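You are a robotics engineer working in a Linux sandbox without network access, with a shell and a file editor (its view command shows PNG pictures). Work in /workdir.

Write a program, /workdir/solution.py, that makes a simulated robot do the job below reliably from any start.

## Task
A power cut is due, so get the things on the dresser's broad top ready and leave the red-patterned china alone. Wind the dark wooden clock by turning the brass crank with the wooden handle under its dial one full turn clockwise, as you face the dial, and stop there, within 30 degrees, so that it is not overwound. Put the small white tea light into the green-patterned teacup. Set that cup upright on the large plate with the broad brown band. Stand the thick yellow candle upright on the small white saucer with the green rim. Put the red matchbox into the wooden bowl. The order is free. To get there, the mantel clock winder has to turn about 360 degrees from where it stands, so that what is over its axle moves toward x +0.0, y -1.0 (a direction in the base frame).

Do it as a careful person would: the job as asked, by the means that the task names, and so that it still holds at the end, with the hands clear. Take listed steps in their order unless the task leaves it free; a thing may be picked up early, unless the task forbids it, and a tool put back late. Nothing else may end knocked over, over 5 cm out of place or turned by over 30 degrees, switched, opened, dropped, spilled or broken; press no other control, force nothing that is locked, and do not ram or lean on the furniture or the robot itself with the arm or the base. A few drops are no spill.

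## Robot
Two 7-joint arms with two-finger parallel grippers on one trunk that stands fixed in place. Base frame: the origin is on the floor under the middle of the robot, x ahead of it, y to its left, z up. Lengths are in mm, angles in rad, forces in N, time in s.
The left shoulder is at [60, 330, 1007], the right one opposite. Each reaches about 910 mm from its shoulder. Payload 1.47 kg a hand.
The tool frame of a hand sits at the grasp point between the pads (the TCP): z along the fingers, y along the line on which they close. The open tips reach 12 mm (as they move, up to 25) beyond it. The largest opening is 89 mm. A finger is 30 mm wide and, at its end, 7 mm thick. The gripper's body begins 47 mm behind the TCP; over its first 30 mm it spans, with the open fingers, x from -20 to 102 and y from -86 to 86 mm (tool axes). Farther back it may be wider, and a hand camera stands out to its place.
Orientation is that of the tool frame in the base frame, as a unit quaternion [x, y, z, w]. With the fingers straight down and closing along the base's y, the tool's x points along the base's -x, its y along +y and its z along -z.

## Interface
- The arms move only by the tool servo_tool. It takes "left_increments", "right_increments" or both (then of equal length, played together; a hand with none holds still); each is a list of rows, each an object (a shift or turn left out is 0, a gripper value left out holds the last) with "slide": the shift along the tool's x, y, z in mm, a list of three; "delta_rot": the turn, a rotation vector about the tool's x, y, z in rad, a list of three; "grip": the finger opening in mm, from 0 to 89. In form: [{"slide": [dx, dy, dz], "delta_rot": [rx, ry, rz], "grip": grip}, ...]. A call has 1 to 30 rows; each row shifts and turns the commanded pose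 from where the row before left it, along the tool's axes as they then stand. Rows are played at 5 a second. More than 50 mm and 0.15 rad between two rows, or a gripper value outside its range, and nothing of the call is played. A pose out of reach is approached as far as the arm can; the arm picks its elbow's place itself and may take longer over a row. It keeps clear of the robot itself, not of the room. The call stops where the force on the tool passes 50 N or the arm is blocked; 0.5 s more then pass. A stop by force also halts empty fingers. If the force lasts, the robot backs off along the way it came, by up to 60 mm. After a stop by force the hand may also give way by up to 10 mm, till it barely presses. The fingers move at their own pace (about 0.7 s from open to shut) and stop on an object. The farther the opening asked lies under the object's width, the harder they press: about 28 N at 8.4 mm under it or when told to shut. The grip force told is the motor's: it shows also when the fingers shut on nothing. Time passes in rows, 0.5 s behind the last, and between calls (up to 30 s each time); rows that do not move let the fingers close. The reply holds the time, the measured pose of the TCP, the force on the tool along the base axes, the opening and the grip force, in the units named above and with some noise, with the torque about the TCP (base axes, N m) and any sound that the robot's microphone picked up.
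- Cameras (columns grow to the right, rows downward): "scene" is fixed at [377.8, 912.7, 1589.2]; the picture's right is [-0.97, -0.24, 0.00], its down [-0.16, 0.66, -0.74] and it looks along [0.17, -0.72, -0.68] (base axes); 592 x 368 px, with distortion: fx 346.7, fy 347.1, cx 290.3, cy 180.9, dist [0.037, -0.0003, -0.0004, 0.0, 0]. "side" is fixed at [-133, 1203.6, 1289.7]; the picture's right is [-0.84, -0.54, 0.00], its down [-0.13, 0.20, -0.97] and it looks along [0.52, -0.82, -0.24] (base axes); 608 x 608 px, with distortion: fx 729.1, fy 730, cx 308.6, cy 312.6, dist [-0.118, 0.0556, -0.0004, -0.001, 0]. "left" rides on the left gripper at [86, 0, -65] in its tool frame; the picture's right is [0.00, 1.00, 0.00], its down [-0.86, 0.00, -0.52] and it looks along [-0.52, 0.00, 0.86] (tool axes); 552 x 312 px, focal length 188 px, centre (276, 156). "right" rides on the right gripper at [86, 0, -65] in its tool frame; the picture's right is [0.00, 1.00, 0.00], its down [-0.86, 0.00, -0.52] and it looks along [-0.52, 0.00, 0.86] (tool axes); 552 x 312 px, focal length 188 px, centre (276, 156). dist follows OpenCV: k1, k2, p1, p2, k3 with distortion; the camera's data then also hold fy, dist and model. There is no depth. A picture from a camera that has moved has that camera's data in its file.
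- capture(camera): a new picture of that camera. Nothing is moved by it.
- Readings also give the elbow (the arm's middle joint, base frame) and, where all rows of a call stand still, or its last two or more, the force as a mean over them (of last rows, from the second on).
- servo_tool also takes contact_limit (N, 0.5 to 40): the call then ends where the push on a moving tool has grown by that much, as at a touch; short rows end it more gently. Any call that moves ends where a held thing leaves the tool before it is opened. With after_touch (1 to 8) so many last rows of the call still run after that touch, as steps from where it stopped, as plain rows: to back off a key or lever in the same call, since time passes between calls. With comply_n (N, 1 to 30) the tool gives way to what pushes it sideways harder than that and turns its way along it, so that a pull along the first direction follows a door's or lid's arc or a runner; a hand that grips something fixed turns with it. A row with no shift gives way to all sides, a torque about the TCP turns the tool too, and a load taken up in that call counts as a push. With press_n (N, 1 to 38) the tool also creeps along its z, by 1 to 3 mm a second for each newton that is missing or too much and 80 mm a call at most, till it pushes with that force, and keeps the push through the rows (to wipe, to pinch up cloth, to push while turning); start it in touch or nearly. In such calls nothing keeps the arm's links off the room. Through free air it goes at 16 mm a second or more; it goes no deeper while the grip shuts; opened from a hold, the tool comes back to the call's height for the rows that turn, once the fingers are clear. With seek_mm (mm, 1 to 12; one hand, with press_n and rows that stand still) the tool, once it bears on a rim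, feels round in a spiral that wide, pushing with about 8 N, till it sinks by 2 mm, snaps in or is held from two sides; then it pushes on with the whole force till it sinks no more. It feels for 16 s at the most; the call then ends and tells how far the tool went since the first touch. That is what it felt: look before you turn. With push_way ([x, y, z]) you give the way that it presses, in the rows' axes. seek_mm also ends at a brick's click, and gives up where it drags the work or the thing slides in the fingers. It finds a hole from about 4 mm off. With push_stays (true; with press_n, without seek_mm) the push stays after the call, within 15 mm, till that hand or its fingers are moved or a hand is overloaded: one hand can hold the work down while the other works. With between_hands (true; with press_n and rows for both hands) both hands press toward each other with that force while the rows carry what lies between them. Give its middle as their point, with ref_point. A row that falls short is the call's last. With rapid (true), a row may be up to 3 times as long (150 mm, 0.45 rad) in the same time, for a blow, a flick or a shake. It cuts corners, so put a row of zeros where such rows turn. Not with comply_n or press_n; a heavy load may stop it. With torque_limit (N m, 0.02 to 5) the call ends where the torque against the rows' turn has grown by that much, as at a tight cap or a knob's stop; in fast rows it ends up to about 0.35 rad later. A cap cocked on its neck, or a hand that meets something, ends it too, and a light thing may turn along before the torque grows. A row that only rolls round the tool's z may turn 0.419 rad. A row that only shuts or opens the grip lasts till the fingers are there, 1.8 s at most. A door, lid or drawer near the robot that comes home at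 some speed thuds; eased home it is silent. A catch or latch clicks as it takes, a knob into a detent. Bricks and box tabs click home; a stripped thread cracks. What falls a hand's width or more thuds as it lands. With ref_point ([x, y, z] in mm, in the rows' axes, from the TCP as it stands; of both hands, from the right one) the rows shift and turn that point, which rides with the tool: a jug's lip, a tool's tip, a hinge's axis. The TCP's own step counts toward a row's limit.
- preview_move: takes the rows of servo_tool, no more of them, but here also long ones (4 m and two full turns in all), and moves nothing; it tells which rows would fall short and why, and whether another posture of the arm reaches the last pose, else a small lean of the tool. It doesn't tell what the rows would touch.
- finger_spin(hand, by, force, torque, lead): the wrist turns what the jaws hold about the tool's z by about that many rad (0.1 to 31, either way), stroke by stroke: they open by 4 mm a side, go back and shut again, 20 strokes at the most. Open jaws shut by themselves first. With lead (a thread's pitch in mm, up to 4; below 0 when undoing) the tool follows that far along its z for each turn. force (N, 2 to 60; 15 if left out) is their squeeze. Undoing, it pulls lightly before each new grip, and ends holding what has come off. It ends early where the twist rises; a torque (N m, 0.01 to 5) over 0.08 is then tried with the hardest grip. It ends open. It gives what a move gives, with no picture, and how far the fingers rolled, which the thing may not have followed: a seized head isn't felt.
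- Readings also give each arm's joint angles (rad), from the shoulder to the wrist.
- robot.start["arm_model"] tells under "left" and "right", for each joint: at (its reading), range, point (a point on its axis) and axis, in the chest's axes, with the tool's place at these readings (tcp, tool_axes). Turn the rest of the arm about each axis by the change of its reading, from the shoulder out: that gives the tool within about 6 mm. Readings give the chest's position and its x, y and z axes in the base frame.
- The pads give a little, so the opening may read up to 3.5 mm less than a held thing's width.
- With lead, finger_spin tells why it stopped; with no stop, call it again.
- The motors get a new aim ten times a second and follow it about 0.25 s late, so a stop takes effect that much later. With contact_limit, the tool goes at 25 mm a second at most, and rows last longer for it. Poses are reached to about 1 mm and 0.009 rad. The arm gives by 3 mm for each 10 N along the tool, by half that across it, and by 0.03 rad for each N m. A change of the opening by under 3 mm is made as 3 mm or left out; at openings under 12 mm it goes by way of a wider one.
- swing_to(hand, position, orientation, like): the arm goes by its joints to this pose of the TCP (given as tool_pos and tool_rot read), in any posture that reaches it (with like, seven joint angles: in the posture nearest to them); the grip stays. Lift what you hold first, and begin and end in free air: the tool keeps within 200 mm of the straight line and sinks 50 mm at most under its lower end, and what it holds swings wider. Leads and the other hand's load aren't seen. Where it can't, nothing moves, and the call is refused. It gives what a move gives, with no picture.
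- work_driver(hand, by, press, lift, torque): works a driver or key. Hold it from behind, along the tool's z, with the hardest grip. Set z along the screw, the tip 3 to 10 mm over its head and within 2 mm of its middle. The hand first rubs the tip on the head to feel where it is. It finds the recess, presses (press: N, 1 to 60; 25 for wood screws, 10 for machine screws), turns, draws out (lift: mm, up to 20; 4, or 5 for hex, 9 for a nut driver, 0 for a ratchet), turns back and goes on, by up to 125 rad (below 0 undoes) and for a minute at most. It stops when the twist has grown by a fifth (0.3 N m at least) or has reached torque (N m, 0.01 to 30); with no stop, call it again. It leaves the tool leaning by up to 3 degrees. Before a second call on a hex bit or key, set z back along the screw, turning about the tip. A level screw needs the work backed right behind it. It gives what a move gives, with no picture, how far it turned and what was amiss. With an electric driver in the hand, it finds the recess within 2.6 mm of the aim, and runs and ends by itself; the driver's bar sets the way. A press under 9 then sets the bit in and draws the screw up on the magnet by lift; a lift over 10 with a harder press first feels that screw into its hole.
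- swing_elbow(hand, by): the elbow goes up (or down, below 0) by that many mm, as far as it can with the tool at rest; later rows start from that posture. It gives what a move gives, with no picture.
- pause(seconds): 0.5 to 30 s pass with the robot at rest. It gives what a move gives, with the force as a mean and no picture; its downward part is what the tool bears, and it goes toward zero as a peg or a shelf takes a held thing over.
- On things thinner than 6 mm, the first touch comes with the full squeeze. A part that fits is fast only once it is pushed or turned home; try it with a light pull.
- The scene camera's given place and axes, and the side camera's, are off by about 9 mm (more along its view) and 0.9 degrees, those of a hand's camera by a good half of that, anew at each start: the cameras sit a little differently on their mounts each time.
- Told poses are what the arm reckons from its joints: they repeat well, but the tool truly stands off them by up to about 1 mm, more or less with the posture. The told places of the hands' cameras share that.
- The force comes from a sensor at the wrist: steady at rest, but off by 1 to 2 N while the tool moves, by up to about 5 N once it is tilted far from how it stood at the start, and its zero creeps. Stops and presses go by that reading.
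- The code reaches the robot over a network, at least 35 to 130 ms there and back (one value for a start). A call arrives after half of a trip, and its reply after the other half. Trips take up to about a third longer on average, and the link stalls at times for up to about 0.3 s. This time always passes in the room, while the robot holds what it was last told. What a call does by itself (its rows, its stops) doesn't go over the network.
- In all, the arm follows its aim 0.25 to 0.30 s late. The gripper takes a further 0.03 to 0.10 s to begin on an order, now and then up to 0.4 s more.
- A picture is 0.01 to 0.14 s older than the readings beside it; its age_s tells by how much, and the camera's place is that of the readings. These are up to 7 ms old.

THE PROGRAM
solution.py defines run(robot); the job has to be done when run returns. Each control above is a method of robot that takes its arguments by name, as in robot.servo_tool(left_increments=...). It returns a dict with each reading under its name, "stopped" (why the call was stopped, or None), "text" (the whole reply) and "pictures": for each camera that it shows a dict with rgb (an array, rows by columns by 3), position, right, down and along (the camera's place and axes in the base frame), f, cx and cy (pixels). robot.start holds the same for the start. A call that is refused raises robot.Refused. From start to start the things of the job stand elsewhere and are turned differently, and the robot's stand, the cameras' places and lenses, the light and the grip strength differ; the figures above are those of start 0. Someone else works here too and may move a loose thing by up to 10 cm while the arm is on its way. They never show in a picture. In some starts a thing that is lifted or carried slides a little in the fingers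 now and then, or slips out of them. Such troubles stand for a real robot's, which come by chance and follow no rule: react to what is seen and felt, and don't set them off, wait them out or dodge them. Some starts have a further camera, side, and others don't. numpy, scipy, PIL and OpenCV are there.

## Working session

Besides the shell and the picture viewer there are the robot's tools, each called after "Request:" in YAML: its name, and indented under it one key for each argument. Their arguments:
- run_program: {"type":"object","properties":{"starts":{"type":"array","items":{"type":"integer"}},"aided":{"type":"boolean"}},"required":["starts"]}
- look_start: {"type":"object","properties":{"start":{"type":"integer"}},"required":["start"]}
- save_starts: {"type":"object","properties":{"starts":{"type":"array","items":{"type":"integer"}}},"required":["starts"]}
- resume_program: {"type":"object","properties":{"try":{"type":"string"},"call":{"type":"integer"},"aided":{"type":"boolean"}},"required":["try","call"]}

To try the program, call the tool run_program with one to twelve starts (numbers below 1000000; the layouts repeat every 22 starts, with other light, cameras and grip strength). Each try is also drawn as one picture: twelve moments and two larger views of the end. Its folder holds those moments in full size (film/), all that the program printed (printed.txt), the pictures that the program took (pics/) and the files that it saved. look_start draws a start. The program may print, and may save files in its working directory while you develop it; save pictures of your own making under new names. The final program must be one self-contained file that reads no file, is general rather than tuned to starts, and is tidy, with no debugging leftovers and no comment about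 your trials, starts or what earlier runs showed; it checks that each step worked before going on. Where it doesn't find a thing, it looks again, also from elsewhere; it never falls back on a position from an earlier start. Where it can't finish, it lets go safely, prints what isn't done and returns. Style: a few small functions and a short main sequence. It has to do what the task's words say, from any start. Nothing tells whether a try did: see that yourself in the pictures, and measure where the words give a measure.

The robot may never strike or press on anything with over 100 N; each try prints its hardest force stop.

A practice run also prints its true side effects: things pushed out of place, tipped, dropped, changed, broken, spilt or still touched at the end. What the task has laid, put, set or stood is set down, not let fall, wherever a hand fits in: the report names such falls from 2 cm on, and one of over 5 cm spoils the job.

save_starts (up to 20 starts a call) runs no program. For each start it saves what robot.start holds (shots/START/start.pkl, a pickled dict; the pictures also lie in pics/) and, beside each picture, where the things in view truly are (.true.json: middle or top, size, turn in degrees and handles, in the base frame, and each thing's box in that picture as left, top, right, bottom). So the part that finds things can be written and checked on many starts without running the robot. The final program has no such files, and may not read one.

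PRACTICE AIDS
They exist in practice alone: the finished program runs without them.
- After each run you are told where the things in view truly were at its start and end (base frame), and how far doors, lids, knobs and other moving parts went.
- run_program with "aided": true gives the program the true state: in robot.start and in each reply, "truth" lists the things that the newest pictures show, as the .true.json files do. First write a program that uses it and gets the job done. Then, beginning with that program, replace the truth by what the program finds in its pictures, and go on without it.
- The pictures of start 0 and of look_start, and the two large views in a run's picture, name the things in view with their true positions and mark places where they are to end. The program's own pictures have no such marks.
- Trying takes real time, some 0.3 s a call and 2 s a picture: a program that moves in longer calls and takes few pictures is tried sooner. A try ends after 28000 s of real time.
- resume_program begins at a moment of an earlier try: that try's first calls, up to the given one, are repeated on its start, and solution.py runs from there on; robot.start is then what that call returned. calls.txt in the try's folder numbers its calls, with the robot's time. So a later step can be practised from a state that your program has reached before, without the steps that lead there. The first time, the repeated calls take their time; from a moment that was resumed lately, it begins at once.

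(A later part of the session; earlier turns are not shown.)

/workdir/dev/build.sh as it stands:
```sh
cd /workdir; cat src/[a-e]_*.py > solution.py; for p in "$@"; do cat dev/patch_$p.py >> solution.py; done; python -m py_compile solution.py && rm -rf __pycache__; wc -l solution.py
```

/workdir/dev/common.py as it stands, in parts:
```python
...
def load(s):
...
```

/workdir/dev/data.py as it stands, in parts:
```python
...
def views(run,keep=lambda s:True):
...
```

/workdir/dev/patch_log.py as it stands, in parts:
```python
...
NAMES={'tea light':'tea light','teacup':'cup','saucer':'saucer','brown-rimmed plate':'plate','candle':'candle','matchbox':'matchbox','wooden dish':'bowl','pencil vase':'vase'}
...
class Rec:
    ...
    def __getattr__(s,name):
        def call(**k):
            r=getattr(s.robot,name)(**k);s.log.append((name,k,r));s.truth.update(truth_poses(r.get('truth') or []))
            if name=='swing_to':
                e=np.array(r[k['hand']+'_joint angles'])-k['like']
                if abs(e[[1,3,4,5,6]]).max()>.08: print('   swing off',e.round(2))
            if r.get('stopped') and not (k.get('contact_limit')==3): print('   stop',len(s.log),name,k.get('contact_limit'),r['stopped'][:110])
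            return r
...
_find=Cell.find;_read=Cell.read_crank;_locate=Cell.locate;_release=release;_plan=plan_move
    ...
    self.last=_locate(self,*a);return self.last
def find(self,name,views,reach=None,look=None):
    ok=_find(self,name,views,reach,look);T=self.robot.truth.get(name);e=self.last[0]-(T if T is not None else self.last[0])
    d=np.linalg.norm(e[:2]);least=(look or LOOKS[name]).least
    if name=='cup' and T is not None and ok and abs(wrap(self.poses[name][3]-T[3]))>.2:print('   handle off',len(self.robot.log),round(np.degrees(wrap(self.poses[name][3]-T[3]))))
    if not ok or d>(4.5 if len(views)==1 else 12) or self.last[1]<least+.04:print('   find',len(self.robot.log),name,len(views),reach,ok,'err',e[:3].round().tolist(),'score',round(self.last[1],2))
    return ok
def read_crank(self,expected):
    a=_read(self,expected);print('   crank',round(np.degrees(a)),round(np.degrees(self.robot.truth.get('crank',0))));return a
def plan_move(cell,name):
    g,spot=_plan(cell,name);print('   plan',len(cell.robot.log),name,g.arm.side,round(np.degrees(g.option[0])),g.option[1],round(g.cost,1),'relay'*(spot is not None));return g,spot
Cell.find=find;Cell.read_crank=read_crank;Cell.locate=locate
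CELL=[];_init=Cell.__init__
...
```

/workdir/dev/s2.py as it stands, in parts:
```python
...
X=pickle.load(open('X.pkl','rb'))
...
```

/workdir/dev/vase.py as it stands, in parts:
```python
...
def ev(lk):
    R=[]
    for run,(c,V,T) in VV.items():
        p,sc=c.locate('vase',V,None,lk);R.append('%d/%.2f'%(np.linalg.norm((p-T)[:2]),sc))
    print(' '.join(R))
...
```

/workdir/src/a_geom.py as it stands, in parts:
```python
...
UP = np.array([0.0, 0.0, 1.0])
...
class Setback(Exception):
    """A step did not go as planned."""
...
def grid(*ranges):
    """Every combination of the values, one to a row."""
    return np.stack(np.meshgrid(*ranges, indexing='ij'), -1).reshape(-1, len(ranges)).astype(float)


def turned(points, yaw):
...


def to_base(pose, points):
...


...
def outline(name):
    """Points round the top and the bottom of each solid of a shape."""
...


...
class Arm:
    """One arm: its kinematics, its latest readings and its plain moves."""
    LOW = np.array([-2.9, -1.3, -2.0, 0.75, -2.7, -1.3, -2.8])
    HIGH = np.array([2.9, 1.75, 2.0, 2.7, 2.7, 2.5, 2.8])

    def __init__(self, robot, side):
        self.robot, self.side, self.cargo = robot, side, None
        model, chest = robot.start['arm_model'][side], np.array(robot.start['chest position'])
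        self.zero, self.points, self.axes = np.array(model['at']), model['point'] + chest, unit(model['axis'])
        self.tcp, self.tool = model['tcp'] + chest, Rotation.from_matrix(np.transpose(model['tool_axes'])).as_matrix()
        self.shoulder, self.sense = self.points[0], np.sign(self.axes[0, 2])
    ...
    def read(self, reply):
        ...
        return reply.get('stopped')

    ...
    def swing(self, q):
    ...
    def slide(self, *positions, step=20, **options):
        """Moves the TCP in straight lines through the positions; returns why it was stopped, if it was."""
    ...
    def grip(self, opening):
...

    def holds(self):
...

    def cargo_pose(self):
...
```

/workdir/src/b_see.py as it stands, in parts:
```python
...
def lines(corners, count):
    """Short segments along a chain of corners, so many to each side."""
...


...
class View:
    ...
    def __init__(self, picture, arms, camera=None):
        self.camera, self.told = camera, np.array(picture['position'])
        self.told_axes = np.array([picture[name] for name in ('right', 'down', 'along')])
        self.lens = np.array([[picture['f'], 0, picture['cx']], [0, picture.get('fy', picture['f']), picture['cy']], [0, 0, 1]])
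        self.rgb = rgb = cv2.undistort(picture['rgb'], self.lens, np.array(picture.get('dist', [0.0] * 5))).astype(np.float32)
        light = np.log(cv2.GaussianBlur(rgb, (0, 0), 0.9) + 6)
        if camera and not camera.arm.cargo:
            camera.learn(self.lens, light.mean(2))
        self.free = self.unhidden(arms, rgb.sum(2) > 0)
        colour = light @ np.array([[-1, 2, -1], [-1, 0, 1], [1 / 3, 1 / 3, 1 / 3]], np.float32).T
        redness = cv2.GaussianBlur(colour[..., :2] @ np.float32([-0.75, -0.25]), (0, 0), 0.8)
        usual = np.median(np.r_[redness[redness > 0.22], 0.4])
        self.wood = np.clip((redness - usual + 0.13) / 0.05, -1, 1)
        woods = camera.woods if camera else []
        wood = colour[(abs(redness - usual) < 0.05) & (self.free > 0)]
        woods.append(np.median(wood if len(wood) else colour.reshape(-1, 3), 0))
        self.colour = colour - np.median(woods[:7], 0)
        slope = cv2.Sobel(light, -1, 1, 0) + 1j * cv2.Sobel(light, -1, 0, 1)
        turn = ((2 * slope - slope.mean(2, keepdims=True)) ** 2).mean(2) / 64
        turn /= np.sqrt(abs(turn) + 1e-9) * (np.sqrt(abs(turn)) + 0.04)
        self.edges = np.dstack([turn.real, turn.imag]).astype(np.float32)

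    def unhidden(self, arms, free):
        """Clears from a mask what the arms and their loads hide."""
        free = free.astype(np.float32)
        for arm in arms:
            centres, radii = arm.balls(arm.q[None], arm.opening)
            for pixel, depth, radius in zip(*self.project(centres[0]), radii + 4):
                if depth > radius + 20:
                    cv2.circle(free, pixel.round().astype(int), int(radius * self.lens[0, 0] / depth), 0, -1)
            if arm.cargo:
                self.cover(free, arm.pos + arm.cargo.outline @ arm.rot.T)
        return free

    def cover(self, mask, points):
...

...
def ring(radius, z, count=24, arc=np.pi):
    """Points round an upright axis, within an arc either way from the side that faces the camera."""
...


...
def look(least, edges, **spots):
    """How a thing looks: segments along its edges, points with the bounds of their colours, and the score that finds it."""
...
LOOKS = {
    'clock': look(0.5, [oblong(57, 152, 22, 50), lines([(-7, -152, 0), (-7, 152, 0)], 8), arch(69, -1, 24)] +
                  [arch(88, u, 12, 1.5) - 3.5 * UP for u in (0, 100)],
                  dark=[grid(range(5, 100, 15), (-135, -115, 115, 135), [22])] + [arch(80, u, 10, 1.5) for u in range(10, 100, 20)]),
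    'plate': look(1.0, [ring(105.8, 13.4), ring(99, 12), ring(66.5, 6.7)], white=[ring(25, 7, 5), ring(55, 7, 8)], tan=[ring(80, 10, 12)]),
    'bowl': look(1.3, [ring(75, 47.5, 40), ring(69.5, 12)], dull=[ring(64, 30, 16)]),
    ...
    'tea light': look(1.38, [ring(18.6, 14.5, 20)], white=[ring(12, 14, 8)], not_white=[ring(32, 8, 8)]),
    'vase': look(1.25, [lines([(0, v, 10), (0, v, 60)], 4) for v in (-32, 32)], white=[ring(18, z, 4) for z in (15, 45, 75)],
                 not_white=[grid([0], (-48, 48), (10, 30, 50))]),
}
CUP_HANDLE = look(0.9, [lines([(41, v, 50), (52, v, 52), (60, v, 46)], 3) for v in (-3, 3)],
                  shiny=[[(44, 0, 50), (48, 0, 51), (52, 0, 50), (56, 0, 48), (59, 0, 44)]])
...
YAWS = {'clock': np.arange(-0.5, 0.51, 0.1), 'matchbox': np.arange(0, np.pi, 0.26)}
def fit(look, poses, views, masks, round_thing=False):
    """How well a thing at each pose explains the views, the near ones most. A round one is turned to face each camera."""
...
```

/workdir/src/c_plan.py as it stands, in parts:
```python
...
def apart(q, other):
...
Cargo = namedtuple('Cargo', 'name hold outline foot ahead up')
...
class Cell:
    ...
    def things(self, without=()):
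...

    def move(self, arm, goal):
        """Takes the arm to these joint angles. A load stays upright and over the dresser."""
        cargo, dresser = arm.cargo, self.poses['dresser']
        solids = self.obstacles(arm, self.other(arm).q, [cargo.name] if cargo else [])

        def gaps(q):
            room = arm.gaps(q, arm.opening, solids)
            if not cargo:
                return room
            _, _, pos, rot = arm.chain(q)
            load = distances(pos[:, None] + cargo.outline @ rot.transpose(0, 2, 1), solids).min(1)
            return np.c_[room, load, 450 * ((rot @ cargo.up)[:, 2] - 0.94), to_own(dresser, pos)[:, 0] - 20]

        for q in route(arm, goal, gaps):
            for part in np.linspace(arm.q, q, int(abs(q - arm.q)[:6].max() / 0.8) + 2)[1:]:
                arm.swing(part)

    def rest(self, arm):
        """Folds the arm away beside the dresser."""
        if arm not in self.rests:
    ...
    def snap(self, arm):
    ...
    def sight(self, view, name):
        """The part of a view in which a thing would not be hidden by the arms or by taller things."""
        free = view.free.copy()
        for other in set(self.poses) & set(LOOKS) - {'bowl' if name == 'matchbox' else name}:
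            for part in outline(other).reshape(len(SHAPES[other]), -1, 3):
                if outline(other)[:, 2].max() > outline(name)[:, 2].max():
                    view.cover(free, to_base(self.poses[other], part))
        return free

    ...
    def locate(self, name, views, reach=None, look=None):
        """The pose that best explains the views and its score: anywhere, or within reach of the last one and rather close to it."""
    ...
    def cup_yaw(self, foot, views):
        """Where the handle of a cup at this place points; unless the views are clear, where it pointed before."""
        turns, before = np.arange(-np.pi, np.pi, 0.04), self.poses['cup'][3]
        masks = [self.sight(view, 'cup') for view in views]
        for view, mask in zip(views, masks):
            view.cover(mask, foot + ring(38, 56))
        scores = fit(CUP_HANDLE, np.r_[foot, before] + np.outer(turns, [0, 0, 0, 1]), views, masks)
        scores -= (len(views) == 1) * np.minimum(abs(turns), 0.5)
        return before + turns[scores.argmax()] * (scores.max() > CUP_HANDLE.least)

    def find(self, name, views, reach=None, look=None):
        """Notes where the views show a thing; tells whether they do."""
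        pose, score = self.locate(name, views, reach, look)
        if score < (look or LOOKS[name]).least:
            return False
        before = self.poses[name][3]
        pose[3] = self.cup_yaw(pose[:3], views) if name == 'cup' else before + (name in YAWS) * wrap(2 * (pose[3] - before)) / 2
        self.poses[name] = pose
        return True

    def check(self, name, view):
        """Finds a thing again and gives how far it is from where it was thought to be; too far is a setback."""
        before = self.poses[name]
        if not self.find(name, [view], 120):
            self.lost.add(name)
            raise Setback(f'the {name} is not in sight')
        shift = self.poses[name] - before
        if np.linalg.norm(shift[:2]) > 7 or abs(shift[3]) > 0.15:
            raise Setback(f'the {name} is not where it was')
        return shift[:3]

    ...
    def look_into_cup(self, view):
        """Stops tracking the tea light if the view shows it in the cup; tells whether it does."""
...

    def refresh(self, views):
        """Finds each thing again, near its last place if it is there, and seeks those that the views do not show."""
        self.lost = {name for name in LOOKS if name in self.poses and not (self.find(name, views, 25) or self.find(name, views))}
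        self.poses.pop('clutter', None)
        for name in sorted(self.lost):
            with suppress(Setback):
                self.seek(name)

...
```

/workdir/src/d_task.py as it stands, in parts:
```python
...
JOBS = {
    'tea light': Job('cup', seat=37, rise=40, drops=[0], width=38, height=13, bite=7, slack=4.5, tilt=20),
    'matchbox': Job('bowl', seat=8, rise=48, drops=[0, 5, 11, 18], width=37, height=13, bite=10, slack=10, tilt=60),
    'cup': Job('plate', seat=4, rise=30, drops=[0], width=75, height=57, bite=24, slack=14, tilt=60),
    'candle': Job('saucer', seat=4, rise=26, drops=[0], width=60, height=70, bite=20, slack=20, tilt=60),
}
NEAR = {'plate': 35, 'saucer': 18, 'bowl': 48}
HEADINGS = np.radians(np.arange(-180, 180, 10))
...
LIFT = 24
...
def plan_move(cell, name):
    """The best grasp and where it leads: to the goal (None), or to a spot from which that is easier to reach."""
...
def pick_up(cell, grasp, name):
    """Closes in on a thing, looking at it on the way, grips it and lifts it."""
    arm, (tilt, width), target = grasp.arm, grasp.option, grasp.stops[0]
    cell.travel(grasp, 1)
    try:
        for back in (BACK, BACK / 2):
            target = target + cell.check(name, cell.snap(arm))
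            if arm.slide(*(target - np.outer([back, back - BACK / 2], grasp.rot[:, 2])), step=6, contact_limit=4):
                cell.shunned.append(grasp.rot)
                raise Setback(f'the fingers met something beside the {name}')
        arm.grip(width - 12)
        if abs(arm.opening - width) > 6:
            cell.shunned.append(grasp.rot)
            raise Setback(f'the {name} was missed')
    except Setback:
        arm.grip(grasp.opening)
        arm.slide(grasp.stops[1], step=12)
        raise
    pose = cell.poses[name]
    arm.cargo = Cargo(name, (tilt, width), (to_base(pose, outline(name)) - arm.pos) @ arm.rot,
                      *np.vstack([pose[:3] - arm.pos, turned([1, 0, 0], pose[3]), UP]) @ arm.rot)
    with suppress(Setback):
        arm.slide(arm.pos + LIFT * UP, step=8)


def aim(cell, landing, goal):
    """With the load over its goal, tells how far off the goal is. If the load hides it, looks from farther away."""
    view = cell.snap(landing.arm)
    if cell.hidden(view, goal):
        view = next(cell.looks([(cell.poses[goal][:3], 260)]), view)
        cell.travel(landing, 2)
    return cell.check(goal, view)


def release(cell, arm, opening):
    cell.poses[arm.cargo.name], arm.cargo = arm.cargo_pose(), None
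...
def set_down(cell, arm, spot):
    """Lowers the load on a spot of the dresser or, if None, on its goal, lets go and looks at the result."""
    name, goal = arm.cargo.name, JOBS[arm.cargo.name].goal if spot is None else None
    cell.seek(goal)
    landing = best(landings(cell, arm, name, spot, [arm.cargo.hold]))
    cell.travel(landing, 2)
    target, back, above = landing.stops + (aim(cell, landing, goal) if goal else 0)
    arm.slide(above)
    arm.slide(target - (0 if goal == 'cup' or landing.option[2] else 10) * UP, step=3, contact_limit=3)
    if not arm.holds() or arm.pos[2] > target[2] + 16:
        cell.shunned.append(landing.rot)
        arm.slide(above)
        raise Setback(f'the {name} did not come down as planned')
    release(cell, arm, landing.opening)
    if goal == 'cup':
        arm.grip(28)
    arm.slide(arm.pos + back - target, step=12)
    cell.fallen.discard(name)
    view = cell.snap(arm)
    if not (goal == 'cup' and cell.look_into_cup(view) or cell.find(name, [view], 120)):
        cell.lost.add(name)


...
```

View /tmp/a.png

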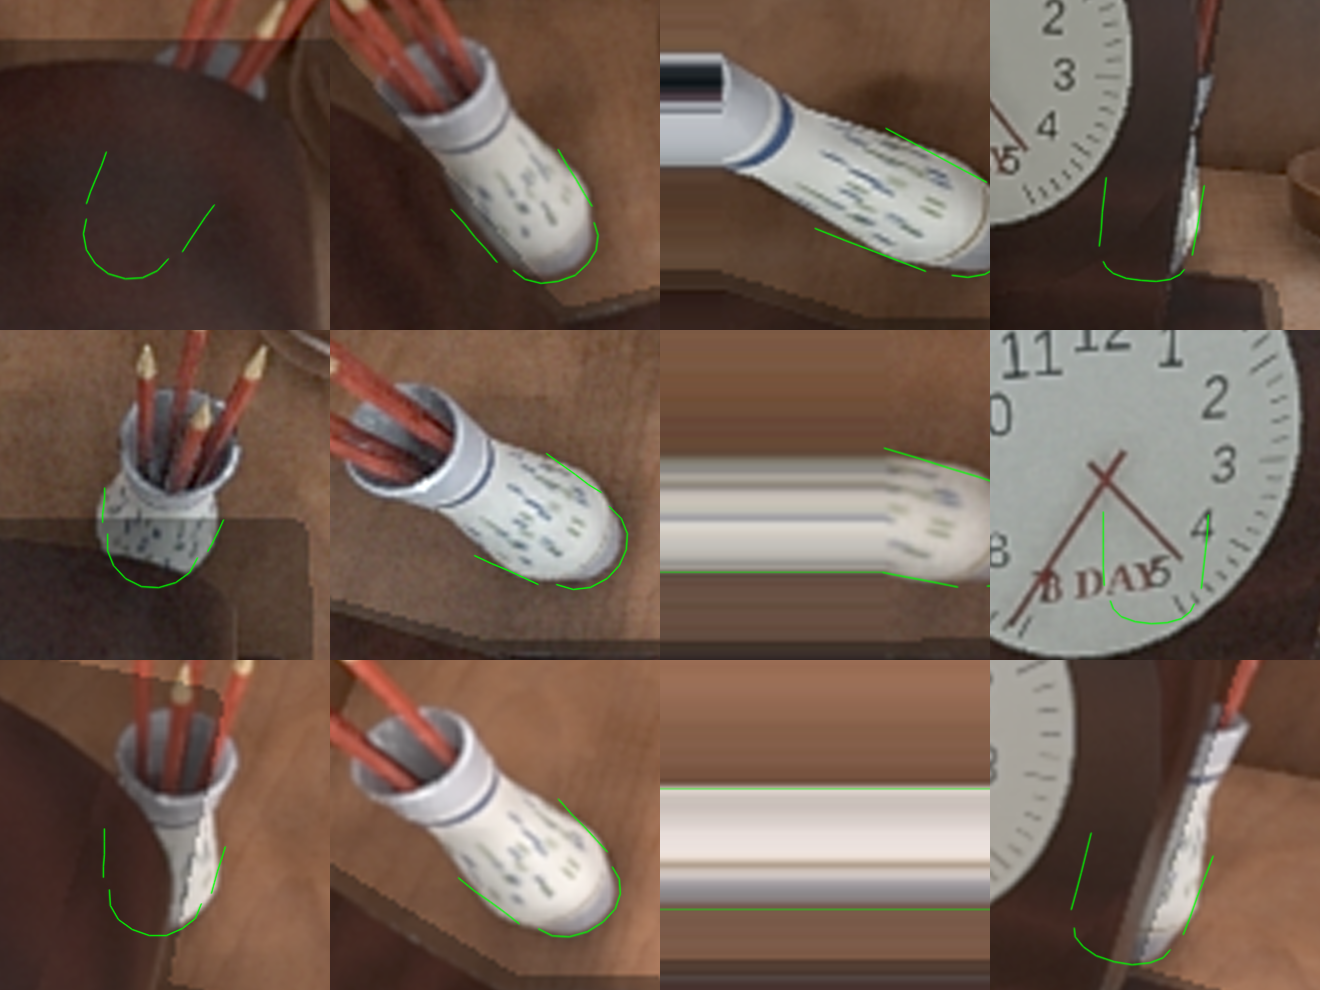

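```bash
cd /workdir/dev; cat > /tmp/v.py <<'E'
for r,z in((27,124),(29,124),(28,127),(26,126)):
  print(r,z,end=' ');ev(look(1.25,[lines([(0,-28,8),(0,-32,35),(0,-29,62)],2),lines([(0,28,8),(0,32,35),(0,29,62)],2),ring(26,0,6,1.3),ring(r,z,14)],white=[ring(18,z,4) for z in (15,45,75)],not_white=[grid([0],(-48,48),(10,30,50))]))
E
python vase.py /tmp/v.py &
cat > sag.py <<'E'
from s9 import *
R=[];P=[]
for run in RUNS:
    f=f'/workdir/runs/{run}/tilt.pkl';st,log=pickle.load(open(f'/workdir/runs/{run}/log.pkl','rb'))
    for s in views(run,lambda s:s['held']):
        v=s['v'];T=s['T'];n=s['held'];a=s['own']
        if os.path.exists(f):v.camera.tilt=pickle.load(open(f,'rb'))[s['cam']]
        elif (run,s['cam']) in X:v.camera.tilt=Rotation.from_rotvec(X[run,s['cam']][3:]/300).as_matrix()
        t=next((t for t in log[s['i']-1][2]['truth'] if NAMES.get(t['name'])==n and t['centre'][2]<1150),None)
        if t is None:continue
        p=T[n].copy();p[2]=t['centre'][2]-{'cup':28.5,'candle':44.5,'matchbox':8,'tea light':7.5}[n]
        a.cargo=None;m=v.unhidden([a],np.ones(v.free.shape))
        G=grid(np.arange(-2,3,2),np.arange(-2,3,2),np.arange(-26,27,2),[0]);k=fit(LOOKS[n],p+G,[v],[m],n not in YAWS)
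        far=k[abs(G[:,2])>9].max();R.append((n,G[k.argmax(),2],k.max(),k[abs(G[:,2])<5].max()-far))
        if abs(R[-1][1])>4:print(run,s['i'],n,t.get('tilt'),np.round(R[-1][1:],2))
for n in JOBS:
    r=np.array([x[1:] for x in R if x[0]==n]);print(n,len(r),'dz',r[:,0].mean().round(1),r[:,0].std().round(1),'score',np.percentile(r[:,1],[0,10,50]).round(2),'margin',np.percentile(r[:,2],[0,10,50]).round(2))
E
python sag.py; wait
```

```text
010_start0 38 tea light 0 [18.    0.87 -0.1 ]
010_start0 65 matchbox 0 [6.   1.58 0.08]
010_start12 39 tea light 1 [18.    0.84 -0.07]
010_start13 37 tea light 0 [16.    1.09 -0.31]
010_start13 56 matchbox 0 [6.   1.63 0.23]
010_start14 121 matchbox 1 [ 6.    1.15 -0.02]
010_start14 124 matchbox 1 [10.    0.99 -0.1 ]
010_start15 69 matchbox 0 [6.   1.65 0.07]
010_start16 66 matchbox 3 [6.   1.36 0.33]
010_start16 69 matchbox 3 [6.   1.22 0.03]
010_start17 58 matchbox 0 [10.    1.52 -0.04]
010_start18 56 matchbox 0 [8.   1.18 0.22]
010_start18 59 matchbox 0 [8.   0.33 0.16]
010_start18 81 cup 0 [-26.     1.17  -0.  ]
010_start19 143 candle 0 [14.    1.39 -0.04]
010_start20 37 tea light 0 [16.    0.88 -0.06]
010_start20 59 matchbox 0 [6.   1.51 0.04]
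010_start8 36 tea light 0 [ 8.    1.05 -0.03]
010_start8 39 tea light 0 [18.    1.12 -0.22]
010_start9 58 matchbox 0 [6.   1.61 0.12]
010_start9 61 matchbox 0 [6.   1.61 0.06]
011_start14 206 matchbox 4 [6.   1.35 0.08]
011_start25 58 matchbox 0 [ 8.    1.52 -0.01]
012_start28 35 tea light 1 [26.    0.79 -0.07]
012_start29 54 matchbox 3 [6.   1.55 0.11]
012_start30 28 tea light 0 [14.    1.02 -0.05]
012_start32 56 matchbox 1 [6.   1.46 0.01]
013_start37 34 tea light 1 [26.    0.83 -0.16]
013_start38 191 tea light 1 [6.   0.97 0.06]
013_start39 61 matchbox 0 [6.   1.61 0.12]
013_start40 76 cup 0 [-10.     0.93  -0.03]
tea light 41 dz 3.5 8.2 score [0.71 0.77 0.94] margin [-0.31 -0.07  0.18]
matchbox 46 dz 4.6 2.2 score [0.33 1.18 1.52] margin [-0.1   0.01  0.12]
cup 64 dz -1.3 3.7 score [0.93 1.31 1.43] margin [-0.03  0.05  0.22]
candle 51 dz -0.4 2.5 score [0.87 1.17 1.34] margin [-0.04  0.12  0.24]
10/1.65 4/1.52 2/1.57 5/1.62 4/1.53 3/1.62 7/1.63 1/1.51 0/1.66 6/1.67 2/1.55 4/1.35 2/1.39 25/1.56 1/1.53 6/1.66 3/1.64 2/1.65
27 124 3/1.22 6/1.39 2/1.39 10/1.56 5/1.46 3/1.52 7/1.22 2/1.35 4/1.54 3/1.30 4/1.47 7/1.24 1/1.31 1/1.42 2/1.41 4/1.37 6/1.49 7/1.50
29 124 4/1.23 5/1.35 3/1.34 8/1.54 5/1.40 1/1.53 3/1.22 1/1.31 1/1.53 1/1.28 3/1.43 7/1.17 0/1.29 0/1.43 1/1.36 3/1.35 1/1.46 4/1.49
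28 127 4/1.23 5/1.39 1/1.36 6/1.53 5/1.43 3/1.52 3/1.23 1/1.32 0/1.55 1/1.29 2/1.45 7/1.21 1/1.30 1/1.44 2/1.38 3/1.35 2/1.51 4/1.52
26 126 2/1.25 5/1.41 1/1.41 8/1.60 4/1.50 1/1.54 3/1.23 1/1.39 3/1.58 3/1.31 3/1.51 7/1.24 0/1.34 0/1.44 2/1.43 3/1.40 5/1.52 4/1.55
```

```bash
cd /workdir; python - <<'E'
s=open('src/b_see.py').read()
old=s[s.index("    'vase': look("):s.index("CUP_HANDLE")]
s=s.replace(old,"""    'vase': look(1.1, [ring(26, 0, 6, 1.3), ring(26.5, 126, 14)] + [lines([(0, 28 * v, 8), (0, 32 * v, 35), (0, 29 * v, 62)], 2) for v in (-1, 1)],
                 white=[ring(18, z, 4) for z in (15, 45, 75)], not_white=[grid([0], (-48, 48), (10, 30, 50))]),
}
GLARE = {'tea light': 0.3, 'plate': 0.3, 'matchbox': 0.25}
""")
s=s.replace("""        self.free = self.unhidden(arms, rgb.sum(2) > 0)
""","""        self.free = self.unhidden(arms, rgb.sum(2) > 0)
        self.loads = [arm.pos + arm.cargo.outline @ arm.rot.T for arm in arms if arm.cargo]
""")
s=s.replace("what the arms and their loads hide","what the arms hide")
s=s.replace("""            if arm.cargo:
                self.cover(free, arm.pos + arm.cargo.outline @ arm.rot.T)
""","")
open('src/b_see.py','w').write(s)

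s=open('src/a_geom.py').read()
s=s.replace("LOW = np.array([-2.9, -1.3,","LOW = np.array([-2.9, -0.82,")
open('src/a_geom.py','w').write(s)

s=open('src/c_plan.py').read()
s=s.replace("""hidden by the arms or by taller things.\"\"\"
        free = view.free.copy()
""","""hidden by the arms, their loads or taller things.\"\"\"
        free = view.free.copy()
        for load in view.loads:
            view.cover(free, load)
""")
s=s.replace("""    def move(self, arm, goal):
        \"\"\"Takes the arm to these joint angles. A load stays upright and over the dresser.\"\"\"""","""    def move(self, arm, goal, tries=3):
        \"\"\"Takes the arm to these joint angles, planning anew if it strays. A load stays upright and over the dresser.\"\"\"""")
s=s.replace("""                arm.swing(part)
""","""                arm.swing(part)
                if tries and apart(arm.q, part) > 300 and apart(part, goal) > 1:
                    return self.move(arm, goal, tries - 1)
""")
s=s.replace("scores -= (len(views) == 1) * np.minimum(abs(turns), 0.5)","scores -= np.minimum(abs(turns), 0.5)")
s=s.replace("""    def find(self, name, views, reach=None, look=None):
        \"\"\"Notes where the views show a thing; tells whether they do.\"\"\"
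        pose, score = self.locate(name, views, reach, look)
        if score < (look or LOOKS[name]).least:
""","""    def find(self, name, views, reach=None, look=None, glare=0):
        \"\"\"Notes where the views show a thing; tells whether they do. Where it was expected, glare may cost it some score.\"\"\"
        pose, score = self.locate(name, views, reach, look)
        if score + glare * (np.linalg.norm((pose - self.poses[name])[:2]) < 8) < (look or LOOKS[name]).least:
""")
s=s.replace("if not self.find(name, [view], 120):\n            self.lost.add(name)\n            raise","if not self.find(name, [view], 120, glare=GLARE.get(name, 0)):\n            self.lost.add(name)\n            raise")
s=s.replace("""    def refresh(self""","""    def has_slid(self, arm):
        \"\"\"Whether the camera shows a round load hanging well below where it was gripped.\"\"\"
        view, shifts = self.snap(arm), grid((-2, 0, 2), (-2, 0, 2), np.arange(-26, 5, 2), [0])
        scores = fit(LOOKS[arm.cargo.name], arm.cargo_pose() + shifts, [view], [view.free], True)
        return scores[shifts[:, 2] < -11].max() > scores[shifts[:, 2] > -7].max() + 0.06

    def refresh(self""")
open('src/c_plan.py','w').write(s)

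s=open('src/d_task.py').read()
old=s[s.index("    except Setback:\n        arm.grip(grasp.opening)"):s.index("def aim(")]
s=s.replace(old,'''        pose = cell.poses[name]
        arm.cargo = Cargo(name, (tilt, width), (to_base(pose, outline(name)) - arm.pos) @ arm.rot,
                          *np.vstack([pose[:3] - arm.pos, turned([1, 0, 0], pose[3]), UP]) @ arm.rot)
        with suppress(Setback):
            arm.slide(arm.pos + LIFT * UP, step=8)
        if name in TALL and arm.holds() and cell.has_slid(arm):
            cell.shunned.append(grasp.rot)
            arm.slide(target, step=3, contact_limit=3)
            raise Setback(f'the {name} slid in the fingers')
    except Setback:
        arm.cargo = None
        arm.grip(grasp.opening)
        arm.slide(grasp.stops[1], step=12)
        raise


''')
s=s.replace("NEAR = {","TALL = ('cup', 'candle')\nNEAR = {")
s=s.replace("if not arm.holds() or arm.pos[2] > target[2] + 16:","if not arm.holds() or (arm.pos[2] > target[2] + 16 and name not in TALL):")
s=s.replace("""    if not (goal == 'cup' and cell.look_into_cup(view) or cell.find(name, [view], 120)):
        cell.lost.add(name)
""","""    if not (goal == 'cup' and cell.look_into_cup(view)):
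        with suppress(Setback):
            cell.check(name, view)
""")
open('src/d_task.py','w').write(s)

s=open('dev/patch_log.py').read()
s=s.replace("def find(self,name,views,reach=None,look=None):\n    ok=_find(self,name,views,reach,look)","def find(self,name,views,reach=None,look=None,glare=0):\n    ok=_find(self,name,views,reach,look,glare)")
s=s.replace(">.08: print('   swing off'",">.2: print('   swing off'")
s=s.replace("""def plan_move(cell,name):
    g,spot=_plan(cell,name);print(""","""def plan_move(cell,name):
    g,spot=_plan(cell,name)
    if g.cost>4 or spot is not None:print(""").replace("'relay'*(spot is not None));return g,spot","'relay'*(spot is not None))\n    return g,spot")
s=s.replace("a=_read(self,expected);print('   crank',round(np.degrees(a)),round(np.degrees(self.robot.truth.get('crank',0))));return a","a=_read(self,expected);t=self.robot.truth.get('crank',0)\n    if abs(a-t)>.12:print('   crank',round(np.degrees(a)),round(np.degrees(t)))\n    return a")
open('dev/patch_log.py','w').write(s)
E
sh dev/build.sh log; cat dev/mock.py | head -60; cat dev/mall.sh
```

```text
1167 solution.py
from lib import *
exec(open('/workdir/dev/patch_aided.py').read())
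import traceback
class Mock:
    """kinematic stand-in"""
    mock=True
    class Refused(Exception):pass
    def __init__(s,n):
        st,T,A,o,R=common.load(n);s.start=dict(st,truth=list(T.values()));s.T=T
        s.arms={h:Arm(s,h) for h in('left','right')};s.held=None;s.P=truth_poses(T.values());s.n=0
    def reply(s,stopped=None):
        r={'stopped':stopped}
        for h,a in s.arms.items():
            _,_,p,R=a.chain(a.q[None]);a.pos,a.rot=p[0],R[0]
            r.update({h+'_joint angles':a.q,h+'_tool_pos':p[0],h+'_tool_rot':Rotation.from_matrix(R[0]).as_quat(),h+'_grip_width':a.opening})
        return r
    def swing_to(s,hand,position,orientation,like):
        s.arms[hand].q=np.array(like);s.n+=1;return s.reply()
    def capture(s,camera): return {'pictures':{camera:s.start['pictures'][camera]}}
    def servo_tool(s,**k):
        h='left' if 'left_increments' in k else 'right';a=s.arms[h];rows=k[h+'_increments']
        if 'grip' in rows[0]:
            a.opening=rows[0]['grip']
            if s.want is not None: a.opening+=11
            return s.reply()
        p=a.pos+a.rot@np.sum([r['slide'] for r in rows],0)
        lo=Arm.LOW.copy();Arm.LOW=np.array([-3,-2,-3,.45,-3,-1.6,-3]);q,ok=a.solve(p[None],a.rot[None],a.q[None]);Arm.LOW=lo
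        a.q=q[0];return s.reply()
def desc(w): return f"{w.arm.side[0]} h{np.degrees(wrap(np.arctan2(w.rot[0,1],-w.rot[1,1])-YAW)):.0f} t{np.degrees(np.arccos(-w.rot[2,2])):.0f} o{w.opening:.0f} c{w.cost:.1f}"
_route=route
def route(arm,goal,gaps):
    try:return _route(arm,goal,gaps)
    except Setback:
        g=gaps(np.linspace(arm.q,goal,20));np.set_printoptions(linewidth=200,suppress=True)
        print('ROUTE',arm.side,arm.cargo and arm.cargo.name,arm.q.round(2),goal.round(2),'\n',g.min(1).round(),g.argmin(1),g.shape);raise
import lib;lib.route=route
def trial(n):
    m=Mock(n);rec=Rec(m);t=time.time()
    cell=Cell(rec);d=cell.poses['dresser'];out=[]
    for v in (320,0,-320): out.append(cell.look_at(to_base(d,[220,v,0]),d[3],460).owner.side[0])
    del cell.poses['clutter'];cell.poses.update({k:v for k,v in rec.truth.items() if k!='crank'});cell.poses['dresser']=true_dresser(n,cell.poses['clock']);cell.poses['crank']=cell.poses['clock'];global YAW;YAW=cell.poses['clock'][3]
    for a in cell.arms: cell.rest(a)
    for name in ('tea light','matchbox','cup','candle'):
      job=JOBS[name]
      try:
        for i in range(3):
            g,spot=plan_move(cell,name);arm=g.arm
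            cell.travel(arm,g.postures[1]);arm.swing(g.postures[0])
            corners = [to_base(solid[:4], turned([solid[7], 0, 0], angle) + solid[4:7] * np.sign([np.cos(angle), np.sin(angle), level]))
               for solid in placed(SHAPES[name], cell.poses[name]) for angle in np.arange(0.1, 6.3, 0.52) for level in (-1, 1)]
            arm.cargo = Cargo(name, (corners - arm.pos) @ arm.rot, UP @ arm.rot)
            arm.swing(g.postures[2]);arm.opening=m.arms[arm.side].opening=g.option[1]
            l=best(landings(cell,arm,name,spot,[g.option]));n0=m.n;cell.travel(arm,l.postures[2]);n1=m.n-n0
            arm.cargo=None;arm.swing(l.postures[1]);arm.opening=m.arms[arm.side].opening=89
            hd=np.arctan2(*(l.rot @ g.rot.T)[1::-1, 0])
            cell.poses[name]=np.r_[cell.poses[job.goal][:3]+job.seat*UP if spot is None else spot[:3],cell.poses[name][3]+hd]
            out.append(f"| {name[:3]} {desc(g)} ({n1})"+('' if spot is None else ' RELAY'))
            if spot is None:
                if name=='tea light':del cell.poses[name]
                if name=='matchbox':out.append(f'drop{l.option[2]:.0f}')
export OMP_NUM_THREADS=1 OPENBLAS_NUM_THREADS=1; (python mock.py 0 1 2 3 4 5 6 7 8 9 10 > /tmp/m1.txt 2>&1 & python mock.py 11 12 13 14 15 16 17 18 19 20 21 > /tmp/m2.txt 2>&1; wait); cat /tmp/m1.txt /tmp/m2.txt
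```

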